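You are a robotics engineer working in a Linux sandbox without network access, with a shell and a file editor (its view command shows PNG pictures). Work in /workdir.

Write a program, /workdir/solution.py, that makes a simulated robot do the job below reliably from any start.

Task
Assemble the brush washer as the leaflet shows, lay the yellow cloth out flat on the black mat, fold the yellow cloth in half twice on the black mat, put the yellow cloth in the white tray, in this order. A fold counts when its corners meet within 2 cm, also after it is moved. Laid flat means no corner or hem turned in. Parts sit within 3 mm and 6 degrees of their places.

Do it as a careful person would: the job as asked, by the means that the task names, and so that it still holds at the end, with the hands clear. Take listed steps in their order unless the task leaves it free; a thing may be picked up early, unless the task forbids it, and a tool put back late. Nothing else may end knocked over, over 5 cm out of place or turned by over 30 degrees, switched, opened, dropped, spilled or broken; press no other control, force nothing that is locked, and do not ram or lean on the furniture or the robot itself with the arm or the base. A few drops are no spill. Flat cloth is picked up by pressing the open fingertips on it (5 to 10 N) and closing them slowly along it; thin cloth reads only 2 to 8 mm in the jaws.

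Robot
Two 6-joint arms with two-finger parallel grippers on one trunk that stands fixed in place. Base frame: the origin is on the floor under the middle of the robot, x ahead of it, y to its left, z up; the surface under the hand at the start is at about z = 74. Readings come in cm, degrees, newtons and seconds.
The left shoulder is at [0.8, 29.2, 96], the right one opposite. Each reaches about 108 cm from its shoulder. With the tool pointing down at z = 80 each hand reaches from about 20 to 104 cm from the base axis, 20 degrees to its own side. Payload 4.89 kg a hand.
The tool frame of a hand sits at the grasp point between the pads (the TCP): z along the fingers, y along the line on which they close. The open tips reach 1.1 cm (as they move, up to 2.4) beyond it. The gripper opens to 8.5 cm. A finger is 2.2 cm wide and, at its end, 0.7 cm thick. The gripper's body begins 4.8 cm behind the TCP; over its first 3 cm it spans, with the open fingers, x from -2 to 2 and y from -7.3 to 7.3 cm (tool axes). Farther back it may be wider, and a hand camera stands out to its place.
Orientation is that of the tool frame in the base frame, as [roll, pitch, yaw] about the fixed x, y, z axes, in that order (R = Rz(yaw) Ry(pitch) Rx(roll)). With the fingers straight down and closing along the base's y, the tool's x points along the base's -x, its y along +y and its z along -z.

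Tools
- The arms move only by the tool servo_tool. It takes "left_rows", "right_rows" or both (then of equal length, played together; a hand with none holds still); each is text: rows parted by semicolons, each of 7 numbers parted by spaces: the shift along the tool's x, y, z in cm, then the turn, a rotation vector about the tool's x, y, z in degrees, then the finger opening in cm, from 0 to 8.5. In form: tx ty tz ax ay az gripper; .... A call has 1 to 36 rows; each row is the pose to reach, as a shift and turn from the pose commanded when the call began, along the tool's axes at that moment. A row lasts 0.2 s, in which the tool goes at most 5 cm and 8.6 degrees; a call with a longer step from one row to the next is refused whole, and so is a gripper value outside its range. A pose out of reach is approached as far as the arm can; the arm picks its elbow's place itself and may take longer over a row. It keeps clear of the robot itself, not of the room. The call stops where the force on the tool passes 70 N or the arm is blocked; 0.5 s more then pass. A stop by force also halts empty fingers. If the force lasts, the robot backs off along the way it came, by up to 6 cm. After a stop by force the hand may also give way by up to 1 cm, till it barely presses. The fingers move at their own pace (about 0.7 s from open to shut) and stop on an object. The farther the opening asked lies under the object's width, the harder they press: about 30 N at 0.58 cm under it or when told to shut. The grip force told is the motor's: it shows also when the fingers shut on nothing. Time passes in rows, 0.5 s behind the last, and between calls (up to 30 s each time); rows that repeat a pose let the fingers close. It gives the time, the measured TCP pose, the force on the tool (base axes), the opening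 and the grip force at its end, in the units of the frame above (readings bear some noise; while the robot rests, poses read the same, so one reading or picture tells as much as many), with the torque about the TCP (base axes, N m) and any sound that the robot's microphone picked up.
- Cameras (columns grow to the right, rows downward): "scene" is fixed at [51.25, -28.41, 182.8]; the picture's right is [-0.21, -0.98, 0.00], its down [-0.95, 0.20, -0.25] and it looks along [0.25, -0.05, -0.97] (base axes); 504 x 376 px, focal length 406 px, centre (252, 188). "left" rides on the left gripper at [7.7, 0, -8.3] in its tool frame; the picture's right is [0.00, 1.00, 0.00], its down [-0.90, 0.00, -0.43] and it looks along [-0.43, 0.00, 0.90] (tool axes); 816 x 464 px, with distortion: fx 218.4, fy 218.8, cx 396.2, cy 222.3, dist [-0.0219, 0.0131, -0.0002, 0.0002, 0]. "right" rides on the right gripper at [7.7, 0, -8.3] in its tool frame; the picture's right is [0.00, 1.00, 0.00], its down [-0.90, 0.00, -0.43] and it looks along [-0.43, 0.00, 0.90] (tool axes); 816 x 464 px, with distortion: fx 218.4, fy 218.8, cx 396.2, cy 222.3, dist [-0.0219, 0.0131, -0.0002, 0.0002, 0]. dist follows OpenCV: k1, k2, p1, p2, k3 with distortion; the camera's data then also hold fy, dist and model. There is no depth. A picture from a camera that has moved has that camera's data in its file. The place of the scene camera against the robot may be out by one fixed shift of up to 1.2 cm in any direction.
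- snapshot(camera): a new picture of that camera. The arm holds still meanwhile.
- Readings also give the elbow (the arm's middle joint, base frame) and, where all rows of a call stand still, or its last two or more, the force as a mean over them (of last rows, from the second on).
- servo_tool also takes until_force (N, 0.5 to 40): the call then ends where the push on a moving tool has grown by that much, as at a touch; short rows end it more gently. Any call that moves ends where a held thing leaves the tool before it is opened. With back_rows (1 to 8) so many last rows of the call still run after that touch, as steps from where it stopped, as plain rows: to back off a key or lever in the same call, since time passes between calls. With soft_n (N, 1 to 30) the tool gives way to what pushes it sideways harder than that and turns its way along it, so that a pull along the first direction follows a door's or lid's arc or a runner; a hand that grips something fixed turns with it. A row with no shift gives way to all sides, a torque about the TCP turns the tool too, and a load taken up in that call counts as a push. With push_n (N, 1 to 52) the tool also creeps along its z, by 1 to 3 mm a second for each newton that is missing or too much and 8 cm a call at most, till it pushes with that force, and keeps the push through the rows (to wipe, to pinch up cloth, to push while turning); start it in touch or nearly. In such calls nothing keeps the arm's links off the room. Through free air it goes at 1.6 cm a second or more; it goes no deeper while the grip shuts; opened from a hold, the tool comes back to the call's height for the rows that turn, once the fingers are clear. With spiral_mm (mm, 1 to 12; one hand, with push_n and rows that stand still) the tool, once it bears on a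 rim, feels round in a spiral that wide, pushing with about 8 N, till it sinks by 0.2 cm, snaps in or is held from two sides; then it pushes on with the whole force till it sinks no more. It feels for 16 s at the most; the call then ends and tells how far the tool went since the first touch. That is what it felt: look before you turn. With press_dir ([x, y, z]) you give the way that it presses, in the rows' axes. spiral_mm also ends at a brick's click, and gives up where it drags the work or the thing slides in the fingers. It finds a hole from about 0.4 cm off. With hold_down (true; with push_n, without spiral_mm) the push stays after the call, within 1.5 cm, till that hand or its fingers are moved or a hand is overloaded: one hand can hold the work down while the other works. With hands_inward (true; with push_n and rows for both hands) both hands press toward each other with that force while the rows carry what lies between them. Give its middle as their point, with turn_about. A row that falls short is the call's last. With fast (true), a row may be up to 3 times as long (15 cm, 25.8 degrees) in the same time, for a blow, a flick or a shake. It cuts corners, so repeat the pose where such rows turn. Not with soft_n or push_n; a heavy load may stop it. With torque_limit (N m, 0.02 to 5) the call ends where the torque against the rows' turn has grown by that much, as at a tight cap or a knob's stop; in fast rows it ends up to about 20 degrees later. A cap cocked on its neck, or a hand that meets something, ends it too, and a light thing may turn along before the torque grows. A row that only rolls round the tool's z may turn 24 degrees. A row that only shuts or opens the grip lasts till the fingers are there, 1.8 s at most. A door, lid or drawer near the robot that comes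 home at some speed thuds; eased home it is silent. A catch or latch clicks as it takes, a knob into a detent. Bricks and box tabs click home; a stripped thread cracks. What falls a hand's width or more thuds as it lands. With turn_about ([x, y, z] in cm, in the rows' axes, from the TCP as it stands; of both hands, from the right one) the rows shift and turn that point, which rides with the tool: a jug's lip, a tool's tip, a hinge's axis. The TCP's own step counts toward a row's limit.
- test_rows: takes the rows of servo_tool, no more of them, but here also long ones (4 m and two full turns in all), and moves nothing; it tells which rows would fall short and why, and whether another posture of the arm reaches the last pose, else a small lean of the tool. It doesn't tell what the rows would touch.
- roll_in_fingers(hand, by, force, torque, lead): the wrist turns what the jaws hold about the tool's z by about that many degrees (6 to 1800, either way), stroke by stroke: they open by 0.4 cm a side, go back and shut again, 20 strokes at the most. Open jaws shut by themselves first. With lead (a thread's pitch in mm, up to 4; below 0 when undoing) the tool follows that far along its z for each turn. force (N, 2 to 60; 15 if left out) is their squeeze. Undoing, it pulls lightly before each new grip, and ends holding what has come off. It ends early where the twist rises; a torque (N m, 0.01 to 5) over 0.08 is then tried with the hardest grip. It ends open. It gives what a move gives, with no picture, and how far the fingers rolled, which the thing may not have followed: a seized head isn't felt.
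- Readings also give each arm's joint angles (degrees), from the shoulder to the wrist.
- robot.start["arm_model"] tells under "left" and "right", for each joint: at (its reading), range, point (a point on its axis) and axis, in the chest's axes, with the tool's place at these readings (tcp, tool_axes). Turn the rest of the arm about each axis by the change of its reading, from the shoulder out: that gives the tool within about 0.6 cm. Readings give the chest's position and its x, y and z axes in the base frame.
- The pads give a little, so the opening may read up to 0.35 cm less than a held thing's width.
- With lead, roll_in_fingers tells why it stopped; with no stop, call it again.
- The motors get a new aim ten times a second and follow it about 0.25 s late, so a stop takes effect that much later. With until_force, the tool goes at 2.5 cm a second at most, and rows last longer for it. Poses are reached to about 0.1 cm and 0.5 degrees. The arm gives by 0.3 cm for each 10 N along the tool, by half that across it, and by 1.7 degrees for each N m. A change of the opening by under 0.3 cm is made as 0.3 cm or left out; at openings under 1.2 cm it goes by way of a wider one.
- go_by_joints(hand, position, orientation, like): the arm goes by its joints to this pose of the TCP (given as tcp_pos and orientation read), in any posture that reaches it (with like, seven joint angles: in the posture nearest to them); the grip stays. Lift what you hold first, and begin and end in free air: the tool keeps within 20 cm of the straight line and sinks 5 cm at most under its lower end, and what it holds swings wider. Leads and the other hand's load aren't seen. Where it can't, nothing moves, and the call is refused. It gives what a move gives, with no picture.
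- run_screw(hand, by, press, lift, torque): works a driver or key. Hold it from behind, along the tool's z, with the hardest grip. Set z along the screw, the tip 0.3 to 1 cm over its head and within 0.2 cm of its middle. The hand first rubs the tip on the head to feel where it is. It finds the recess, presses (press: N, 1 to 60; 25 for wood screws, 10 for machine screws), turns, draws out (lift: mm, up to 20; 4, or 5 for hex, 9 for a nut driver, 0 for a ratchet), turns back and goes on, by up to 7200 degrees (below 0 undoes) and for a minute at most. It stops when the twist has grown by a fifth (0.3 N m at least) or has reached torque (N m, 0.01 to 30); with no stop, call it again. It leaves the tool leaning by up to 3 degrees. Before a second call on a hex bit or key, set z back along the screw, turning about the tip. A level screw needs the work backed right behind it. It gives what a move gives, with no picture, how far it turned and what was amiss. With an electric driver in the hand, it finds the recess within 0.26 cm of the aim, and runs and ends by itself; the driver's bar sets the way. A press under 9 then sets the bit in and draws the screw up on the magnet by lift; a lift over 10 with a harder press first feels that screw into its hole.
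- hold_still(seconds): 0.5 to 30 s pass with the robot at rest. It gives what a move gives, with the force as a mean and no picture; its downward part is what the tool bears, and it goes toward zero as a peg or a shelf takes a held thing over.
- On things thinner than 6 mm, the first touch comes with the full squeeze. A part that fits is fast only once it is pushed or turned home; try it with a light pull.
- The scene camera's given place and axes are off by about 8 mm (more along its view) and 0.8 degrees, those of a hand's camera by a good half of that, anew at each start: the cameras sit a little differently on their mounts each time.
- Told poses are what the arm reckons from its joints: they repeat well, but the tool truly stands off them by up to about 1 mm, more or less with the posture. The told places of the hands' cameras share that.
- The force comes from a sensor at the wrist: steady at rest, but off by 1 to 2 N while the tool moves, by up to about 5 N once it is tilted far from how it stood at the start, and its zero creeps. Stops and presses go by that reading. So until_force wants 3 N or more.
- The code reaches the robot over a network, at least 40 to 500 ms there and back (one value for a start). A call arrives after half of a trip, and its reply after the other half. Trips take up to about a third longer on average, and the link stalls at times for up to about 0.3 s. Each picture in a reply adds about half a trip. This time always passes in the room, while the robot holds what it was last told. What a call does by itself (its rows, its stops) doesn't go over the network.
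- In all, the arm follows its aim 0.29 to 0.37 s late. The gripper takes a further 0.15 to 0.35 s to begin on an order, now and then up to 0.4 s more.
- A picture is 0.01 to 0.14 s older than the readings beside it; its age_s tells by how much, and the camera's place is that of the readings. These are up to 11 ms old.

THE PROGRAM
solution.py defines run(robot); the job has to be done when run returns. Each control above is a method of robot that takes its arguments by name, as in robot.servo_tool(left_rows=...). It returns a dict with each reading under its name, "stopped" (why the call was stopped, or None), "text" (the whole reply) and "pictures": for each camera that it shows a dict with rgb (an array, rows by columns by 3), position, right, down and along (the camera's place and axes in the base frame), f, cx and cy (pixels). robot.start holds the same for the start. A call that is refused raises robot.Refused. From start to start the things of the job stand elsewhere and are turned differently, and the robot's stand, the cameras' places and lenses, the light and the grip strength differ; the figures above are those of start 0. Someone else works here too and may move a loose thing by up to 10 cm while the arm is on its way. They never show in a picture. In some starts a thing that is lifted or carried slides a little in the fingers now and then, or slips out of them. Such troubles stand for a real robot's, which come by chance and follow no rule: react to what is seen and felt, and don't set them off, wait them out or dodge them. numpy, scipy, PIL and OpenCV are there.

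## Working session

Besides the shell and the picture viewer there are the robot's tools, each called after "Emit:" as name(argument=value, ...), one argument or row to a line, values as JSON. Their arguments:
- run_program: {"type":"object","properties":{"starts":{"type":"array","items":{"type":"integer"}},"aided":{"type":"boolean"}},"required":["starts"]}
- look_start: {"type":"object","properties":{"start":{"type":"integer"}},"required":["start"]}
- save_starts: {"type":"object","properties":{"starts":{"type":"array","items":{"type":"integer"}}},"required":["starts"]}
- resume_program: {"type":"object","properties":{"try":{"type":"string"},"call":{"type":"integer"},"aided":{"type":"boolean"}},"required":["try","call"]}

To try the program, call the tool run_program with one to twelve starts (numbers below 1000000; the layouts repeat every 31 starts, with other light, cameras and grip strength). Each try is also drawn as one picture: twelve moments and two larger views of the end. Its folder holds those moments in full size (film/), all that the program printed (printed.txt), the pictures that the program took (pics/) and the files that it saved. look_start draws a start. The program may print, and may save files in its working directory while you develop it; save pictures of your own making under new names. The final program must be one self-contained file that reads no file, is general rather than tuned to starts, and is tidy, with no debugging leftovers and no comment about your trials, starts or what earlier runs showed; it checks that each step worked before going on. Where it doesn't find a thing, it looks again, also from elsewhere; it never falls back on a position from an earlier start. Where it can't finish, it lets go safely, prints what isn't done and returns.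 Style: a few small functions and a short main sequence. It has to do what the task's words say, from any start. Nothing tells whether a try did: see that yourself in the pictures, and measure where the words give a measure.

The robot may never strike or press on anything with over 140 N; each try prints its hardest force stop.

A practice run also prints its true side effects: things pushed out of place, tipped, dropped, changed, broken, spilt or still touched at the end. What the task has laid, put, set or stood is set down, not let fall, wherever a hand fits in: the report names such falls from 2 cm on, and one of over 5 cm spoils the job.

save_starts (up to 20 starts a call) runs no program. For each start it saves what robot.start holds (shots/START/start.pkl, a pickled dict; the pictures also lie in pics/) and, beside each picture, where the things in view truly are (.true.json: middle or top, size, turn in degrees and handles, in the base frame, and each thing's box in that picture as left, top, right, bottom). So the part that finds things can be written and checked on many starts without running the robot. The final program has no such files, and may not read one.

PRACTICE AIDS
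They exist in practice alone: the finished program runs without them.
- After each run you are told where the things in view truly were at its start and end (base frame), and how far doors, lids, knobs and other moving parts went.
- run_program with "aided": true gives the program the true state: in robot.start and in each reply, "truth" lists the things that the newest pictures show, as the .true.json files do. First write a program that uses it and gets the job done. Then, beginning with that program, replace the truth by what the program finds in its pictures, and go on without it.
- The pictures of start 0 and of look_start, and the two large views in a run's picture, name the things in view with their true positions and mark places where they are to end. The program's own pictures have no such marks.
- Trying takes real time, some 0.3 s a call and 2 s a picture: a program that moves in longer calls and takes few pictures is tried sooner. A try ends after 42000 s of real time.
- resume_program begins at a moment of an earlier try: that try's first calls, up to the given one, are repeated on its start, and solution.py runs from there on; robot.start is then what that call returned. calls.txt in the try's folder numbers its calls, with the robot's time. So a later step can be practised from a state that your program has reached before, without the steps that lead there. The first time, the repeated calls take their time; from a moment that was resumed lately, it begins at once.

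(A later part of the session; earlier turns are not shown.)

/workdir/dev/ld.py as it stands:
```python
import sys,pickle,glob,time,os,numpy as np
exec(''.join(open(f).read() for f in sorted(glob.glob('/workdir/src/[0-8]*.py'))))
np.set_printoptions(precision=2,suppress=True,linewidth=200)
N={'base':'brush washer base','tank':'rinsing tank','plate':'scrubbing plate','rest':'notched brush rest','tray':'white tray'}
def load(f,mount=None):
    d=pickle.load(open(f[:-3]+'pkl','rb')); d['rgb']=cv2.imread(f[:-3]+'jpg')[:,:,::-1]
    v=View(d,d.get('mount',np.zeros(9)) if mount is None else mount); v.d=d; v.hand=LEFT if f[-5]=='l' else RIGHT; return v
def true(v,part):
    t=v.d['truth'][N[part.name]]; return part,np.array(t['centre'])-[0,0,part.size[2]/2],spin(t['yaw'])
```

```bash
cd /workdir && cat src/50_pinch.py src/60_cloth.py
```

```text
# ---------------------------------------------------------------- pinching the cloth

FINGERTIP = 0.7
SOME_CLOTH = 0.12


def shortfall(opening):
    """How far short of their shut length the fingers end at an opening."""
    return 0.027 * max(opening - 2.6, 0) * (opening - 0.4)


def sideways(hand, pose, spare=0):
    """The pose leaned as far as the reach asks, but only so that both fingertips stay level."""
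    return suited(hand, pose, pose.heading + 180 * (unit(pose.heading) @ (pose.tip - SHOULDER[hand]) < 0), spare)


def camera_side(hand, place, closing, wish):
    """Of the two headings that close the fingers along a line, the one nearer to the wish that the wrist allows."""
    poses = [suited(hand, Pose(place, closing + turn)) for turn in (90, -90)]
    return min(poses, key=lambda pose: (abs(arm_at(hand, pose)[1]) > 165, abs(pose.heading - wish))).heading


class Grip:
    """Two fingertips set down `outer` and `inner` cm in from a corner; the inner one stays put.

    An outer finger that starts beside the cloth stands lower, on the mat, and so pushes all layers up.
    With both fingers on the cloth, only the top layer comes.
    """
    window = 1.8

    def __init__(self, hand, point, inward, wish, outer=-1, inner=3.2, layers=1, turn=0, lean=0):
        self.hand, self.inward, self.closing, self.least_lean = hand, inward, inward + turn, lean * unit(inward)
        self.inner, self.opening, self.layers = inner, inner - outer, layers
        self.rise = self.step = (0.11 + 0.06 * layers) * (outer < 0)
        self.camera = camera_side(hand, point, self.closing, wish)
        self.set_at(point)

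    def set_at(self, point):
        self.point = point
        self.lean = sideways(self.hand, Pose(self.middle(0) + 2 * UP, self.camera, self.least_lean)).lean

    def middle(self, opening):
        return self.point + unit(self.inward) * (self.inner - opening / 2)

    def pose(self, opening, height=0):
        slope = self.rise / (max(opening, 2) + FINGERTIP)
        z = MAT_Z + self.layers * LAYER - slope * (opening + FINGERTIP) / 2 - shortfall(opening) + height
        return Pose(at_height(self.middle(max(opening, 0.4)), z), self.camera,
                    self.lean + np.degrees(slope) * unit(self.closing), opening)

    def aim(self, view):
        """Correct the grip's point from a close view."""
        points = silhouette(view, self.point, 8, MAT_Z + 0.7 * self.layers * LAYER)
        along, across = (abs((points - self.point) @ unit(self.inward + turn)) for turn in (0, 90))
        points = points[(along < 2.5) & (across < self.window)]
        if not len(points):
            raise Failed('the cloth has moved')
        self.set_at(extreme(points, self.inward + 180))
        self.rise = self.step


class Edge(Grip):
    """A grip that is set on an edge instead of a corner."""
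    window = 0.3


class Ridge(Edge):
    """Both fingertips close along an edge onto a point of it, raising a ridge across all layers of the cloth."""

    def __init__(self, hand, point, inward, wish, inset, layers=1, lean=0):
        self.inset = inset
        super().__init__(hand, point, inward, wish, 0, 4, layers, turn=90, lean=lean)

    def middle(self, opening):
        return self.point + self.inset * unit(self.inward)


def stroke(rig, grips, openings):
    """Press on the cloth and go through the openings; returns why it was stopped, if it was."""
    rows = {}
    for hand, grip in grips.items():
        height = rig.pose(hand).tip[2] - grip.pose(rig.width(hand)).tip[2]
        rows[hand] = [grip.pose(opening, height) for opening in openings]
    return rig.play(rows, push_n=8)


def load_on(rig, grip, unloaded):
    """Which fingertip bears the press: from -1 for the outer one alone to 1 for the inner one alone."""
    force, moment = rig.wrench(grip.hand) - unloaded
    along, across = unit(grip.closing), unit(grip.closing + 90)
    offset = -(100 * moment @ across + FINGER * force @ along) / max(force[2], 3)
    return np.clip(2 * offset / (grip.opening + FINGERTIP), -1, 1)


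def press(rig, grips, opening):
    """Set the open fingertips down, and tip the tools till both fingers bear."""
    rig.go({hand: grip.pose(opening, 1.0) for hand, grip in grips.items()}, settle=4)
    unloaded = {hand: rig.wrench(hand) for hand in grips}
    stroke(rig, grips, [opening] * 4)
    for change in (0.12, 0.09, 0.06, 0.03):
        stroke(rig, grips, [opening] * 3)
        loads = {grip: load_on(rig, grip, unloaded[hand]) for hand, grip in grips.items()}
        if max(map(abs, loads.values())) < 0.55:
            return
        for grip, load in loads.items():
            grip.rise = min(grip.rise + change * load, grip.step + 0.2)


def set_down(rig, grips):
    """Aim from a close view and set the open fingertips on the cloth."""
    opening = max(grip.opening for grip in grips.values())
    rig.travel({hand: grip.pose(opening).backed(6) for hand, grip in grips.items()})
    for hand, grip in grips.items():
        grip.aim(rig.look(hand))
    press(rig, grips, opening)


def pinch_once(rig, grips):
    """Press the open fingertips on the cloth, close them slowly along it, and lift a little."""
    set_down(rig, grips)
    for _ in range(3):
        if not stroke(rig, grips, [*np.arange(min(map(rig.width, grips)) - 0.4, 1.15, -0.4), 0, 0, 0]):
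            break
    for _ in range(3):
        if not rig.play({hand: [grip.pose(0, height) for height in (0.7, 1.5)] for hand, grip in grips.items()}):
            break


def pinch(rig, grips):
    for _ in range(3):
        pinch_once(rig, grips)
        grips = {hand: grip for hand, grip in grips.items() if not SOME_CLOTH < rig.width(hand) < 1.5}
        if not grips:
            return
        let_go(rig, {hand: grip.closing + 180 for hand, grip in grips.items()}, 4)
    raise Failed('the cloth could not be pinched up')


def unpinch(rig, grips):
    """Set the grips down and stroke what they hold flat again."""
    rig.go({hand: grip.pose(0, 0.4) for hand, grip in grips.items()})
    stroke(rig, grips, [0] * 4)
    stroke(rig, grips, np.arange(1.3, 5, 0.4))
    rig.go({hand: grip.pose(5).backed(6) for hand, grip in grips.items()})


def pinch_layers(rig, grips, least):
    """Pinch up the cloth, and undo it if a grip reads thinner than it should."""
    pinch_once(rig, grips)
    if not all(least < rig.width(hand) < 1.5 for hand in grips):
        unpinch(rig, grips)
        raise Failed('the fingers did not catch every layer')


def pinch_pair(rig, grips):
    """Pinch with both hands: at once if they have room, else the nearer first, which then leans aside."""
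    if apart(grips[LEFT].point, grips[RIGHT].point) > 26:
        return pinch(rig, grips)
    first, second = sorted(HANDS, key=lambda hand: grips[hand].point[0])
    rig.travel({second: PARKED[second]})
    pinch(rig, {first: grips[first]})
    rig.go({first: rig.pose(first).but(lean=24 * unit(heading_of(grips[second].point - grips[first].point)))})
    pinch(rig, {second: grips[second]})


def let_go(rig, outward, widest, **push):
    """Move each outer finger outward while the inner one stays, then lift; a push strokes the cloth flat."""
    if push:
        rig.play({hand: [rig.pose(hand)] * 2 for hand in outward}, **push)
    rows = {}
    for hand, heading in outward.items():
        now, width = rig.pose(hand), max(rig.width(hand), 0.3)
        _, side, down = now.rotation.as_matrix().T
        side = side * np.sign(side @ unit(heading))
        rows[hand] = [now.moved(side * (opening - width) / 2 + down * shortfall(opening)).but(opening=opening)
                      for opening in np.linspace(1.3, widest, int(2 * widest) - 1)]
    rig.play(rows, **push)
    rig.go(*({hand: rig.pose(hand).moved(z * UP) for hand in outward} for z in (0.3, 6)), step=2)


def poise(rig, place, height, line, opening=0.0, bias=0.0):
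    """Bring the right hand over a place, its fingers one behind the other along a line; returns its pose."""
    pose = Pose(at_height(place, MAT_Z + height), camera_side(RIGHT, place, line, 180), bias * unit(line), opening)
    rig.travel({RIGHT: sideways(RIGHT, pose, 3)})
    return rig.pose(RIGHT)


def iron(rig, start, outward):
    """Hold the cloth down with one finger and stroke it flat with the other, which is set a little higher."""
    pose = poise(rig, start, 1.4, outward, 1.3, 2.6)
    rig.play({RIGHT: [pose] * 4}, push_n=7)
    let_go(rig, {RIGHT: outward}, 8.3, push_n=7)


def slide(rig, place, shift):
    """Press on the flat cloth and draw all of it along the mat."""
    pose = poise(rig, place, 1.2, heading_of(shift) + 90)
    rig.play({RIGHT: [pose] * 5}, push_n=5)
    rig.play({RIGHT: [rig.pose(RIGHT).moved(share * shift) for share in np.linspace(0, 1, 16)]}, push_n=5)
    rig.go({RIGHT: rig.pose(RIGHT).moved(4 * UP)}, step=1)


def unroll(rig, corner, outward):
    """Flatten a corner that is bent down: press on the bend, and draw it inward while the mat holds the tip."""
    out = unit(outward)
    pose = poise(rig, corner - 1.3 * out, 2.4, outward)
    rig.go({RIGHT: pose.moved(-0.8 * UP)}, {RIGHT: pose.moved(-2 * UP - 1.2 * out)}, step=0.2)
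    rig.play({RIGHT: [rig.pose(RIGHT).moved(max(way, 0) * out) for way in np.linspace(-1, 1, 9)]}, push_n=5)
    rig.go({RIGHT: rig.pose(RIGHT).moved(4 * UP)}, step=1)


def uncurl(rig, tip, outward, layers=1):
    """Flatten a corner that curls up: arch the cloth behind its tip the other way, and stroke it out again."""
    inset = 0.4 + 0.05 * layers
    grip = Grip(RIGHT, tip, outward + 180, 180, inset, inset + 3.2, layers)
    set_down(rig, {RIGHT: grip})
    for closed in ((0.4, 0.75, 1.1, 1.1, 1.1), (0.75, 0.4, 0, 0, 0)):
        stroke(rig, {RIGHT: grip}, grip.opening - np.array(closed))
    rig.go({RIGHT: rig.pose(RIGHT).moved(4 * UP)}, step=1)


def tap(rig, point, outward, depth):
    """Push the shut fingers along the mat against an edge, so that the layers that stand out slide in."""
    pose = poise(rig, point + 2.2 * unit(outward), 0.6, outward)
    rig.go({RIGHT: pose.moved(-1.2 * UP)}, step=0.15, until_force=3)
    pose = rig.pose(RIGHT).moved(0.1 * UP)
    rig.go(*({RIGHT: pose.moved(-way * unit(outward))} for way in (0, 1.5 + depth, 1.5 + depth, 0)), step=0.4)


# ---------------------------------------------------------------- spreading, folding and carrying the cloth

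HANG, VEE, GUIDE = 31, 18, 0.3
BENT_TIP = (0, 1.35, 1.7)  # how short a corner may be, after so many strokes, to count as only bent down
FOLD_GRIP, PACKET_GRIP, HEM_GRIP = 0.26, 0.3, (0.38, 0.7)  # jaw readings with all layers caught


def inward_at(shape, corner):
    """The heading from a point of the outline into the cloth that lies round it."""
    ring = np.array([unit(heading) for heading in range(0, 360, 4)])
    outline = shape.points[:, :2].astype(np.float32)
    inside = [cv2.pointPolygonTest(outline, (corner + 5 * v)[:2].tolist(), False) > 0 for v in ring]
    return heading_of(ring[inside].sum(0))


def pair(left, right, twists):
    """Both hands with their tips at two points and their wrists apart; the cameras face outward, turned by the twists."""
    axis = heading_of(right - left)
    lean = 1.2 * max(25 - apart(left, right), 0) * unit(axis)
    return {LEFT: Pose(left, axis + 180 - twists[0], lean), RIGHT: Pose(right, axis + twists[1], -lean)}


class Cloth:
    """The steps with the cloth. It is laid by drawing it up over the table's near edge, which smooths it."""

    def __init__(self, rig, mat):
        self.rig, self.mat = rig, at_height(mat, MAT_Z)
        self.near, self.left = mat[0] - MAT_SIZE[0] / 2, mat[1] + MAT_SIZE[1] / 2
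        self.folds, self.misses, self.strokes = 0, 0, np.zeros(4, int)
        self.layered, self.curled = False, True

    def look(self, *places):
        """The cloth's shape, seen from over the first of the places, or else of the table, where it shows."""
        for place in (*places, *(self.mat + offset for offset in ((-3, 2, 0), (-3, -30, 0), (-3, 20, 0)))):
            with contextlib.suppress(Failed):
                points, cut_off = self.outline(place, (7, 0, 25), -8)
                if cut_off:
                    points, _ = self.outline((points.min(0) + points.max(0)) / 2, (2, 0, 27), 0)
                return Shape(points)
        raise Failed('the yellow cloth was not found')

    def outline(self, place, offset, lean):
        """The cloth's outline round a place, and whether it runs out of the picture."""
        self.rig.travel({LEFT: Pose(self.mat + (-20, 50, 24), 110, opening=4),
                         RIGHT: Pose(at_height(place, MAT_Z) + offset, 180, (lean, 0, 0), 8.5)})
        view = self.rig.look(RIGHT)
        points = silhouette(view, place, 28, MAT_Z + 0.15 + 0.4 * (self.folds == 2))
        return points, abs(points - place)[:, :2].max() > 27 or not view.clear(view.pixels(points), 6).all()

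    def by_turns(self, *choices):
        """The first choice, and another one after each miss."""
        return choices[self.misses % len(choices)]

    def check_held(self):
        if min(map(self.rig.width, HANDS)) < SOME_CLOTH - 0.03:
            raise Failed('the cloth slipped out of the fingers')

    def span(self):
        return apart(self.rig.pose(LEFT).tip, self.rig.pose(RIGHT).tip)

    def abreast(self, x, y, z, span, twists):
        left = np.array([self.near + x, y, MAT_Z + z])
        return {hand: sideways(hand, pose, 1.2) for hand, pose in pair(left, left - (0, span, 0), twists).items()}

    def hang(self, y, span):
        """Lift the held edge and swing it round till the cloth hangs from hands that are side by side."""
        left, right = self.rig.pose(LEFT), self.rig.pose(RIGHT)
        axis = heading_of(right.tip - left.tip)
        twists = np.array([wrap(axis + 180 - left.heading), wrap(right.heading - axis)])
        square, ways = 180 * np.round(twists / 180), []
        for share in np.linspace(0, 1, 5):
            tip = at_height(left.tip + (np.array([self.near + 7, y, 0]) - left.tip) * share, MAT_Z + HANG - 14 * (1 - share))
            ways.append(pair(tip, tip + span * unit(axis + wrap(-90 - axis) * share), twists + (square - twists) * share))
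        self.rig.go(*ways, step=3)
        self.check_held()
        return square

    def spread(self, grips):
        """Hang the cloth from two grips, pull its top edge taut and lay it on the mat."""
        rig, inset = self.rig, 0.7 * grips[LEFT].inner
        y, end = self.left - 2.5 - inset, CLOTH + 2.8 - inset
        pinch_pair(rig, grips)
        square = self.hang(y, np.clip(self.span(), 15, CLOTH - 2 * inset - 2))
        rig.go({RIGHT: rig.pose(RIGHT).moved((0, self.span() - 31, 0))}, step=0.4, until_force=3)
        span = self.span() - 0.5
        ways = [(-9, HANG, 0), (-9, 8, 0), (11.5, 4, -30), (end - 3, 2.5, -45), (end, 0.7, -45)]
        rig.go(*(self.abreast(x, y, z, span, square + twist) for x, z, twist in ways), step=2.5)
        let_go(rig, {LEFT: 45, RIGHT: -45}, grips[LEFT].inner + 0.8, push_n=5)

    def fetch(self, shape, point, goal):
        """With the right hand, draw a point of the outline low over the mat to a goal."""
        rig, inward = self.rig, inward_at(shape, point)
        pinch(rig, {RIGHT: Grip(RIGHT, point, inward, 230)})
        start = rig.pose(RIGHT)
        goal = start.but(tip=at_height(goal, MAT_Z + 0.7))
        rig.go({RIGHT: start.moved(1.2 * UP)}, {RIGHT: goal.moved(2 * UP)}, {RIGHT: goal}, step=2.5)
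        let_go(rig, {RIGHT: inward + 180}, 4, push_n=5)

    def open_out(self, shape):
        """Spread the cloth from two neighbouring corners of its outline; where it lies in layers, by the top one."""
        left, right = extreme(shape.points, 125), extreme(shape.points, 235)
        if shape.share > 0.62:
            left, right = shape.tips[[0, 3]]
        elif apart(left, right) < 11:
            right = extreme(shape.points, 70)
        nearest = min(left, right, key=lambda point: point[0])
        if nearest[0] < self.near + 1:
            point = min(shape.points, key=lambda point: apart(point, (self.near + 9, nearest[1])))
            return self.fetch(shape, point, (max(point[0], self.near + 7) + 8, point[1]))
        peel = dict(outer=1.2, inner=5.2, layers=2) if self.layered and shape.share < 0.62 else {}
        if peel and apart(left, right) < 19:
            self.layered = False
            pinch(self.rig, {RIGHT: Grip(RIGHT, left, inward_at(shape, left), 230, **peel)})
            return self.put_down()
        if not reaches(LEFT, Pose(left + 3 * unit(inward_at(shape, left)) + 2 * UP, 90)):
            return self.fetch(shape, left, (self.near + 6, self.left - 5))
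        axis = heading_of(right - left)
        self.spread({LEFT: Grip(LEFT, left, inward_at(shape, left), axis + 180, **peel),
                     RIGHT: Grip(RIGHT, right, inward_at(shape, right), axis + 360, **peel)})
        self.layered, self.curled, self.strokes = not peel, True, np.zeros(4, int)

    def smooth(self, shape, corners):
        """Iron corners that are turned in, beginning behind the flap; a tip that stays short is bent down."""
        for k in corners:
            if shape.missing[k] < BENT_TIP[self.strokes[k]]:
                unroll(self.rig, shape.corners[k], shape.outward[k])
            else:
                way = np.clip(2 * shape.missing[k] + 2.5, 6.5, 12)
                iron(self.rig, shape.corners[k] - way * unit(shape.outward[k]), shape.outward[k])
            self.strokes[k] += 1

    def overhangs(self, shape):
        """How far the cloth lies over the mat's far, left, near and right edge."""
        return np.array([((shape.points - self.mat) @ unit(90 * k)).max() - MAT_SIZE[k % 2] / 2 for k in range(4)])

    def draw_in(self, shape):
        """Slide the flat cloth back from the edge that it lies over; drawn square to its sides, it does not pleat."""
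        overhangs = self.overhangs(shape)
        away = -unit(shape.turn + 90 * overhangs.argmax())
        slide(self.rig, shape.corners.mean(0) + 11 * away, (overhangs.max() + 2) * away)

    def put_down(self):
        """Draw whatever the hands still hold onto the mat and let go."""
        rig = self.rig
        holding = [hand for hand in HANDS if rig.opening[hand] == 0 and rig.width(hand) > SOME_CLOTH - 0.03]
        for hand in set(HANDS) - set(holding) if holding else ():
            with contextlib.suppress(Failed):
                rig.travel({hand: PARKED[hand]})
        low = all(rig.pose(hand).tip[2] < MAT_Z + 4 and rig.pose(hand).tip[0] > self.near for hand in holding)
        if len(holding) == 1 or not low:
            span = self.span() if len(holding) == 2 else 25
            y = self.left - (-8 if LEFT not in holding else 5 if RIGHT in holding else 12)
            end = 28 if LEFT in holding else 35
            lifted = {hand: rig.pose(hand).but(tip=at_height(rig.pose(hand).tip, MAT_Z + HANG)) for hand in holding}
            lefts = [np.array([self.near + x, y, MAT_Z + z]) for x, z in ((-7, HANG), (-7, 8), (end - 1, 3), (end, 1))]
            for way in [lifted] + [pair(left, left - (0, span, 0), (0, 0)) for left in lefts]:
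                with contextlib.suppress(Failed):
                    rig.go({hand: way[hand] for hand in holding}, step=2.5)
        for hand in holding:
            with contextlib.suppress(Failed):
                let_go(rig, {hand: 0}, 4)

    def fold(self, y):
        """Lift the cloth by both ends of its middle line, so that it hangs doubled, and lay it down like that."""
        rig = self.rig
        held = {hand: rig.pose(hand) for hand in HANDS}
        start = held[LEFT].tip
        turn = wrap(-90 - heading_of(held[RIGHT].tip - start))

        def hands(left, share=1):
            swing = spin(share * turn)
            return {hand: Pose(left + swing.apply(pose.tip - start) * (0.99, 0.99, 0), pose.heading + share * turn,
                               swing.apply(pose.lean)) for hand, pose in held.items()}

        ways = [np.array([self.near + x, y, MAT_Z + z]) for x, z in ((-7, 17), (-7, 6), (8, 4), (14, 2), (15, 1))]
        top = at_height(start, ways[0][2])
        rig.go(*(hands(top + (ways[0] - top) * share ** 2, share) for share in (0, 0.25, 0.5, 0.75)), *map(hands, ways), step=2.2)
        self.check_held()
        let_go(rig, {LEFT: 0, RIGHT: 0}, 3.5)
        self.folds += 1

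    def first_fold(self, shape):
        left, right = (shape.corners[[0, 1]] + shape.corners[[3, 2]]) / 2
        axis = heading_of(right - left)
        inset = self.by_turns(1.5, 1.9, 1.2)
        pinch_layers(self.rig, {LEFT: Ridge(LEFT, left, axis, 90, inset), RIGHT: Ridge(RIGHT, right, axis + 180, 270, inset)},
                     SOME_CLOTH)
        self.fold(self.left - 3)

    def raise_ridge(self, fold, hem):
        """Draw the pinched strip on till a ridge rises across it; the left fingers keep its crest in the middle."""
        rig, ahead = self.rig, unit(hem.inward)
        rig.travel({LEFT: hem.pose(4).backed(6)})
        for way, step in ((0.4, 1.2), (1.8, 0.4)):
            for grip in (hem, fold):
                grip.set_at(grip.point + way * ahead)
            rig.go({LEFT: hem.pose(4, GUIDE).moved(0.4 * ahead), RIGHT: fold.pose(0, 1.1)}, step=step, settle=1)
        rig.go({LEFT: hem.pose(4).backed(6).moved(ahead)})
        for _ in range(6):
            point, slack = hem_of(rig.look(LEFT), hem.point, hem.inward)
            hem.set_at(point)
            if slack > 2.8:
                return
            fold.set_at(fold.point + 0.5 * ahead)
            rig.go({RIGHT: fold.pose(0, 1.1)}, settle=1)

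    def second_fold(self, shape):
        """Take the strip by the middle of its fold and, at the hems, by the ridge that runs out from there."""
        rig, (near, far) = self.rig, (shape.corners[[0, 3]] + shape.corners[[1, 2]]) / 2
        axis = heading_of(far - near)
        fold = Ridge(RIGHT, far, axis + 180, 180, self.by_turns(1.1, 0.8, 1.5), 2, VEE)
        hem = Ridge(LEFT, near, axis, 180, 1.5, 2, VEE)
        pinch_layers(rig, {RIGHT: fold}, FOLD_GRIP)
        self.raise_ridge(fold, hem)
        rig.go({LEFT: hem.pose(6.5, 3)}, {LEFT: hem.pose(6.5, 0.5)}, step=1)
        rig.play({LEFT: [hem.pose(opening, 0.5) for opening in (*np.linspace(5.8, 1.2, 8), 0, 0, 0)]})
        if not HEM_GRIP[0] < rig.width(LEFT) < HEM_GRIP[1]:
            unpinch(rig, {LEFT: hem, RIGHT: fold})
            raise Failed('the fingers did not catch both hems in one crease')
        self.fold(self.left - 5)
        self.neaten(self.look())

    def neaten(self, shape):
        """Square the stack of corners and lay the top one down."""
        if shape.is_folded(2):
            tap(self.rig, shape.beside(0, 3, shape.turn + 180), shape.turn + 180, 2.0)
            shape = self.look()
            uncurl(self.rig, shape.tips[0], shape.outward[0], layers=4)

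    def find_tray(self):
        middle = self.mat + (0, -36, 0)
        views = [self.rig.look_from(RIGHT, middle + offset, heading)
                 for offset, heading in (((6, 3, 24), 180), ((-3, 3, 24), 100), ((-8, 3, 24), 20))]
        confidence, position, rotation = find_part(TRAY, views, middle[:2] - (16, 10), middle[:2] + (16, 12))
        if confidence < 0.65:
            raise Failed('the white tray was not found')
        return position, wrap(heading_of(rotation.apply(unit(0))), 90)

    def stow(self, shape):
        """Gather the closed end of the second fold, which holds all layers, and tow the packet into the tray."""
        rig, (tray, turn) = self.rig, self.find_tray()
        grip = Edge(RIGHT, shape.beside(2, 1, shape.turn - 90), shape.turn + 90, 180, inner=4.4, layers=4)
        pinch_layers(rig, {RIGHT: grip}, PACKET_GRIP if self.misses < 2 else SOME_CLOTH)
        now, middle, ways = rig.pose(RIGHT), shape.corners.mean(0), []
        first = heading_of(now.tip - middle)
        last = first - shape.turn + turn - 90
        end = tray + apart(now.tip, middle) * unit(last)
        frame = np.array([now.tip, now.tip + 12 * unit(first), end - 30 * unit(last - 5), end])
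        for t in np.linspace(0, 1, 25)[1:]:
            place = np.array([(1 - t) ** 3, 3 * t * (1 - t) ** 2, 3 * t ** 2 * (1 - t), t ** 3]) @ frame
            heading = heading_of(place - middle)
            middle = place - 7 * unit(heading)
            z = MAT_Z + np.interp(apart(place, end), (0, 2, 8, 20, 40), (1.2, 2, 4, 5, 3))
            lean = 2.2 * max(self.mat[1] - 34 - place[1], 0) * unit(-90)
            ways.append({RIGHT: Pose(at_height(place, z), now.heading + heading - first, lean)})
        rig.go(*ways, step=2)
        let_go(rig, {RIGHT: grip.inward + 180 + heading - first}, grip.inner + 0.5, push_n=5)
        shape = self.look(tray + (-3, 5, 0))
        if abs(spin(-turn).apply(shape.points - tray)[:, :2]).max() > 13 or not shape.is_folded(2, leeway=2):
            self.folds, self.layered = 0, True
            raise Failed('the cloth does not lie folded in the tray')
        with contextlib.suppress(Failed):
            uncurl(rig, shape.tips[3], shape.outward[3], layers=4)

    def next_step(self):
        """Look at the cloth and do what it needs next; returns whether it is in the tray."""
        shape = self.look()
        if self.folds and not shape.is_folded(self.folds):
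            print('The fold is not neat; the cloth is opened again.')
            self.folds, self.layered = 0, True
        turned_in = np.flatnonzero((shape.missing > 0.55) & (self.strokes < 2 + (shape.missing < BENT_TIP[2])))
        open_wide, on_mat = shape.share > 0.9, self.overhangs(shape).max() < 0
        if self.folds == 2:
            self.stow(shape)
            return True
        if self.folds == 1:
            self.second_fold(shape)
        elif open_wide and not on_mat and abs(shape.turn) < 15:
            self.draw_in(shape)
        elif open_wide and len(turned_in):
            self.smooth(shape, turned_in)
        elif not (shape.is_whole() and on_mat and shape.missing.max() < 1.5):
            self.open_out(shape)
        elif self.curled:
            self.curled = False
            uncurl(self.rig, shape.tips[1], shape.outward[1])
        else:
            self.first_fold(shape)
        return False

    def fold_and_stow(self):
        for _ in range(60):
            try:
                if self.next_step():
                    return
                self.misses = 0
            except Failed as problem:
                print('Trying again:', problem)
                self.misses += 1
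                self.put_down()
        raise Failed(f'the cloth is not {("laid flat and folded", "folded twice", "in the tray")[self.folds]}')
```

```bash
cd /workdir && grep -n '' runs/039_start136/calls.txt | sed -n '185,275p' | cut -c1-220
```

```text
185:185 496.5 s snapshot
186:186 501.8 s servo_tool
187:187 507.6 s servo_tool
188:188 507.9 s snapshot
189:189 513.3 s servo_tool
190:190 519.0 s servo_tool
191:191 519.3 s snapshot
192:192 524.7 s servo_tool
193:193 530.4 s servo_tool
194:194 530.7 s snapshot
195:195 536.1 s servo_tool
196:196 541.8 s servo_tool
197:197 542.1 s snapshot
198:198 547.7 s servo_tool
199:199 553.5 s servo_tool
200:200 553.8 s snapshot
201:201 559.1 s servo_tool
202:202 564.9 s servo_tool
203:203 565.1 s snapshot
204:204 570.5 s servo_tool
205:205 576.2 s servo_tool
206:206 576.6 s snapshot
207:207 582.0 s servo_tool
208:208 587.8 s servo_tool
209:209 588.1 s snapshot
210:210 593.4 s servo_tool
211:211 599.2 s servo_tool
212:212 599.5 s snapshot
213:213 604.8 s servo_tool
214:214 610.6 s servo_tool
215:215 610.9 s snapshot
216:216 616.2 s servo_tool
217:217 622.0 s servo_tool
218:218 622.3 s snapshot
219:219 627.8 s servo_tool
220:220 633.5 s servo_tool
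221:221 633.8 s snapshot
222:222 639.1 s servo_tool
223:223 644.9 s servo_tool
224:224 645.2 s snapshot
225:225 650.5 s servo_tool
226:226 656.3 s servo_tool
227:227 656.6 s snapshot
228:228 661.9 s servo_tool
229:229 667.7 s servo_tool
230:230 668.0 s snapshot
231:231 673.3 s servo_tool
232:232 679.1 s servo_tool
233:233 679.4 s snapshot
234:234 684.7 s servo_tool
235:235 690.5 s servo_tool
236:236 690.8 s snapshot
237:237 696.1 s servo_tool
238:238 701.9 s servo_tool
239:239 702.2 s snapshot
240:240 707.5 s servo_tool
241:241 713.3 s servo_tool
242:242 713.6 s snapshot
243:243 718.9 s servo_tool
244:244 724.7 s servo_tool
245:245 725.0 s snapshot
246:246 730.4 s servo_tool
247:247 736.2 s servo_tool
248:248 736.5 s snapshot
249:249 741.8 s servo_tool
250:250 747.6 s servo_tool
251:251 747.9 s snapshot
252:252 753.3 s servo_tool
253:253 759.1 s servo_tool
254:254 759.4 s snapshot
255:255 764.7 s servo_tool
256:256 770.5 s servo_tool
257:257 770.8 s snapshot
258:258 776.1 s servo_tool
259:259 781.9 s servo_tool
260:260 782.2 s snapshot
261:261 787.6 s servo_tool
262:262 793.4 s servo_tool
263:263 793.6 s snapshot
264:264 799.0 s servo_tool
265:265 804.7 s servo_tool
266:266 805.0 s snapshot
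267:267 810.4 s servo_tool
268:268 816.1 s servo_tool
269:269 816.4 s snapshot
270:270 821.8 s servo_tool
271:271 827.5 s servo_tool
272:272 827.8 s snapshot
273:273 833.2 s servo_tool
274:274 838.9 s servo_tool
275:275 839.2 s snapshot
```

View /workdir/runs/039_start136/film.png

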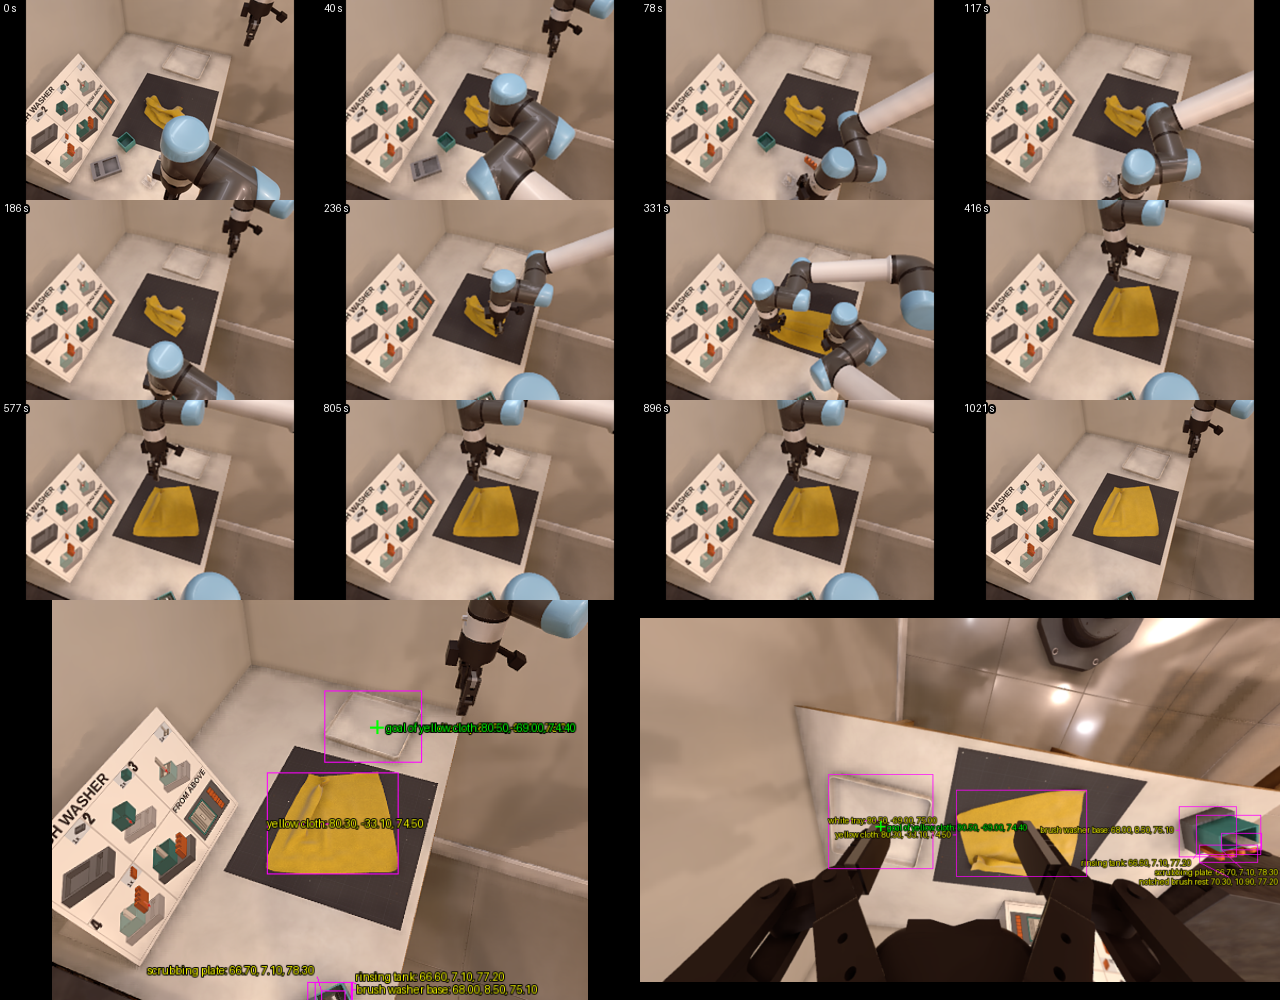

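View /workdir/runs/039_start148/film.png

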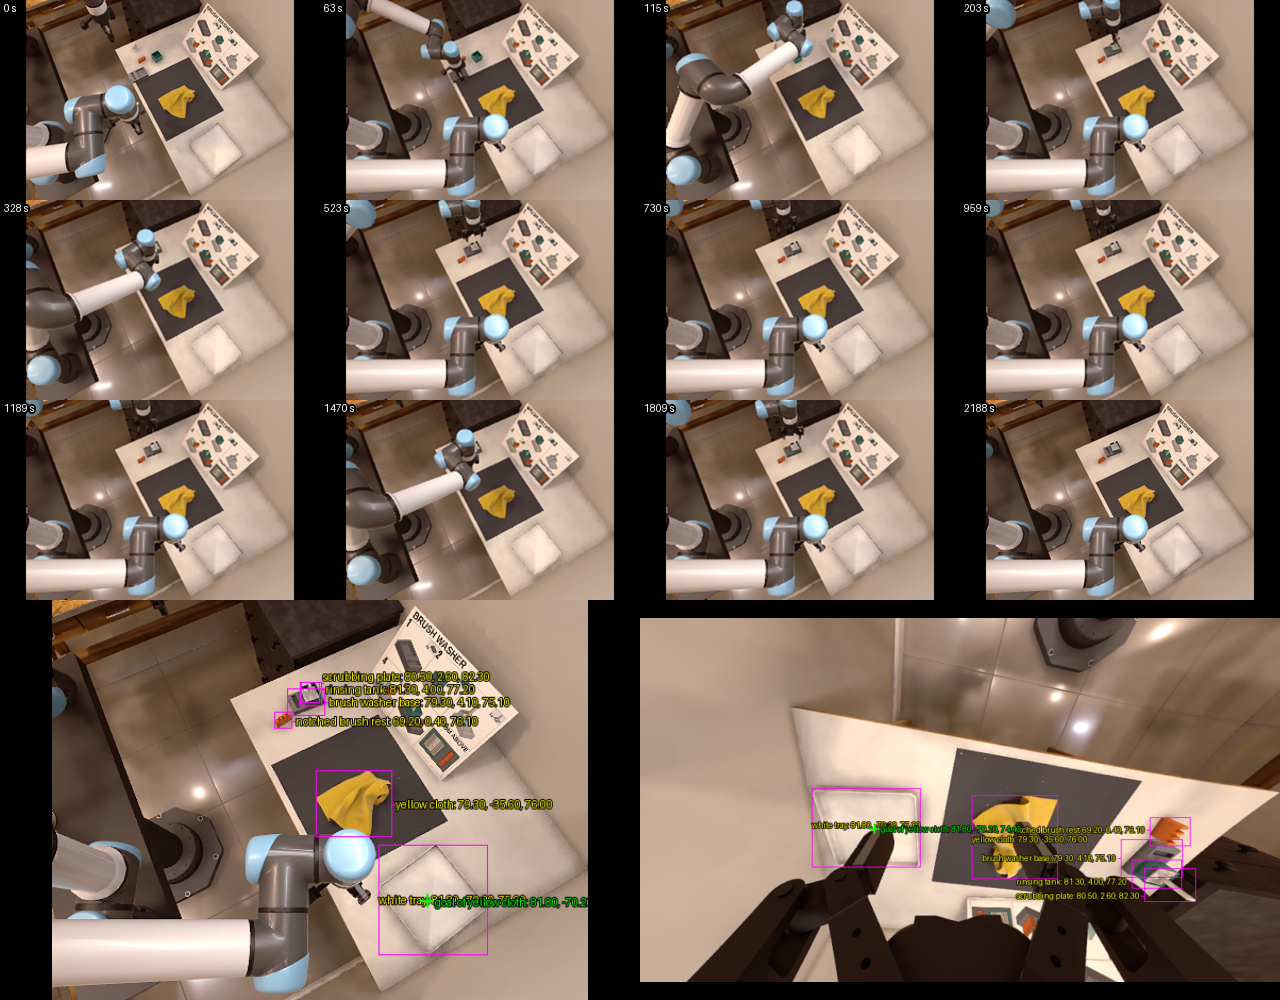

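```bash
cd /workdir && cat dev/ul.py && cat dev/ulooks.py && ls runs/039_start136/pics | sed -n '1,400p' | grep png | tail -70 | head -16; ls runs/039_start148/pics | grep png | head -50 | tr '\n' ' '; sed -n 1,110p runs/039_start148/calls.txt | tr '\n' '|'
```

```text
# unaided run loader
exec(open('dev/ld.py').read())
import json
def pics(run):
    return [f for f in sorted(glob.glob('runs/%s/pics/*.png'%run)) if not f.split('/')[-1].startswith('000')]
def uview(f,mounts):
    d=json.load(open(f[:-3]+'json')); d['rgb']=cv2.imread(f)[:,:,::-1]; h=LEFT if 'left' in f else RIGHT
    v=View(d,mounts[h]); v.n=int(f.split('/')[-1].split('_')[0]); v.hand=h; return v
def urun(run):
    mounts={h:np.zeros(9) for h in HANDS}; F=sorted(pics(run),key=lambda f:int(f.split('/')[-1].split('_')[0]))
    V=[uview(f,mounts) for f in F[:11]]; mat=calibrate(V,mounts,find_mat(V[0]))
    return mat,mounts,F
exec(open('dev/ul.py').read())
run=sys.argv[1]; a,b=(int(x) for x in sys.argv[2:4]) if len(sys.argv)>2 else (0,99)
mat,mounts,F=urun(run); L=[l.split() for l in open('runs/%s/calls.txt'%run) if l[0].isdigit() and 'snapshot' in l]
ims=[]; m=at_height(mat,MAT_Z); k=0
for f,l in list(zip(F,L))[11:]:
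    d=json.load(open(f[:-3]+'json'))
    if 'right' not in f or d['position'][2]<106 or abs(d['right'][1])<0.98: continue
    v=uview(f,mounts)
    try: s=Shape(silhouette(v,at_height(v.eye,MAT_Z)+(2,0,0),28))
    except Failed: continue
    k+=1
    if not a<k<=b: continue
    print(k,'#%s t%s'%(l[0],l[1][:-2]),'share %.2f'%s.share,'sides',s.sides.round(1),'miss',s.missing.round(1) if s.share>.85 else '')
    plan=Plan(m[:2]-(23,21),m[:2]+(21,25),74.35,0.18); im=plan.draw(v)[0][::-1,::-1]; im=np.clip(im*(210/np.percentile(im[...,0],95)),0,255).astype(np.uint8).copy()
    cv2.putText(im,'%d #%s %.2f'%(k,l[0],s.share),(3,12),0,0.45,(0,255,0),1); ims.append(im[:244,:255])
while len(ims)%6: ims.append(ims[0]*0)
cv2.imwrite('viz/a.png',np.vstack([np.hstack(ims[i:i+6]) for i in range(0,len(ims),6)])[:,:,::-1])
092_left.png
095_left.png
097_right.png
114_left.png
116_left.png
118_right.png
121_right.png
135_right.png
139_left.png
149_right.png
164_right.png
166_left.png
167_right.png
186_right.png
189_right.png
193_right.png
000_left.png 000_right.png 000_scene.png 002_right.png 005_right.png 008_right.png 010_right.png 013_right.png 015_right.png 018_left.png 020_left.png 023_left.png 025_left.png 028_left.png 031_left.png 042_left.png 045_left.png 048_left.png 051_left.png 053_right.png 059_left.png 061_left.png 064_right.png 066_right.png 069_right.png 071_right.png 074_left.png 076_left.png 079_right.png 095_left.png 098_left.png 100_left.png 112_left.png 115_left.png 117_left.png 119_left.png 122_right.png 124_right.png 126_right.png 129_right.png 131_right.png 133_right.png 136_right.png 138_right.png 140_left.png 143_left.png 145_left.png 147_left.png 150_left.png 152_left.png 1 3.4 s servo_tool|2 3.5 s snapshot|3 7.6 s servo_tool|4 7.7 s snapshot|5 14.8 s servo_tool|6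 14.9 s snapshot|7 19.6 s servo_tool|8 19.7 s snapshot|9 23.4 s servo_tool|10 23.5 s snapshot|11 26.0 s servo_tool|12 26.1 s snapshot|13 30.6 s servo_tool|14 30.7 s snapshot|15 33.1 s servo_tool|16 33.2 s snapshot|17 36.7 s servo_tool|18 36.8 s snapshot|19 40.9 s servo_tool|20 41.0 s snapshot|21 44.9 s servo_tool|22 45.0 s snapshot|23 57.7 s servo_tool|24 57.8 s snapshot|25 58.9 s servo_tool|26 62.7 s servo_tool|27 65.2 s servo_tool|28 69.3 s servo_tool|29 70.6 s servo_tool|30 72.0 s servo_tool|31 76.4 s servo_tool|32 76.5 s snapshot|33 81.6 s servo_tool|34 81.7 s snapshot|35 87.8 s servo_tool|36 87.9 s snapshot|37 93.0 s servo_tool|38 93.1 s snapshot|39 97.8 s servo_tool|40 97.9 s snapshot|41 99.2 s servo_tool|42 100.5 s servo_tool|43 104.9 s servo_tool|44 105.0 s snapshot|45 110.1 s servo_tool|46 110.2 s snapshot|47 114.6 s servo_tool|48 114.8 s snapshot|49 119.8 s servo_tool|50 119.9 s snapshot|51 127.8 s servo_tool|52 127.9 s snapshot|53 133.0 s servo_tool|54 133.1 s snapshot|55 138.6 s servo_tool|56 138.7 s snapshot|57 143.8 s servo_tool|58 143.9 s snapshot|59 148.6 s servo_tool|60 148.7 s snapshot|61 149.8 s servo_tool|62 152.9 s servo_tool|63 155.2 s servo_tool|64 157.6 s servo_tool|65 158.6 s servo_tool|66 161.0 s servo_tool|67 162.0 s servo_tool|68 163.0 s servo_tool|69 165.3 s servo_tool|70 166.8 s servo_tool|71 168.6 s servo_tool|72 170.4 s servo_tool|73 175.0 s servo_tool|74 175.1 s snapshot|75 180.2 s servo_tool|76 180.3 s snapshot|77 184.4 s servo_tool|78 184.6 s snapshot|79 185.7 s servo_tool|80 188.0 s servo_tool|81 191.1 s servo_tool|82 199.1 s servo_tool|83 201.0 s servo_tool|84 203.1 s servo_tool|85 204.5 s servo_tool|86 205.5 s servo_tool|87 208.6 s servo_tool|88 208.8 s snapshot|89 213.8 s servo_tool|90 213.9 s snapshot|91 218.6 s servo_tool|92 218.7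 s snapshot|93 223.7 s servo_tool|94 223.8 s snapshot|95 228.8 s servo_tool|96 229.0 s snapshot|97 234.0 s servo_tool|98 234.2 s snapshot|99 239.8 s servo_tool|100 239.9 s snapshot|101 245.0 s servo_tool|102 245.1 s snapshot|103 250.7 s servo_tool|104 250.8 s snapshot|105 255.8 s servo_tool|106 256.0 s snapshot|107 262.6 s servo_tool|108 262.7 s snapshot|109 267.8 s servo_tool|110 267.9 s snapshot|
```

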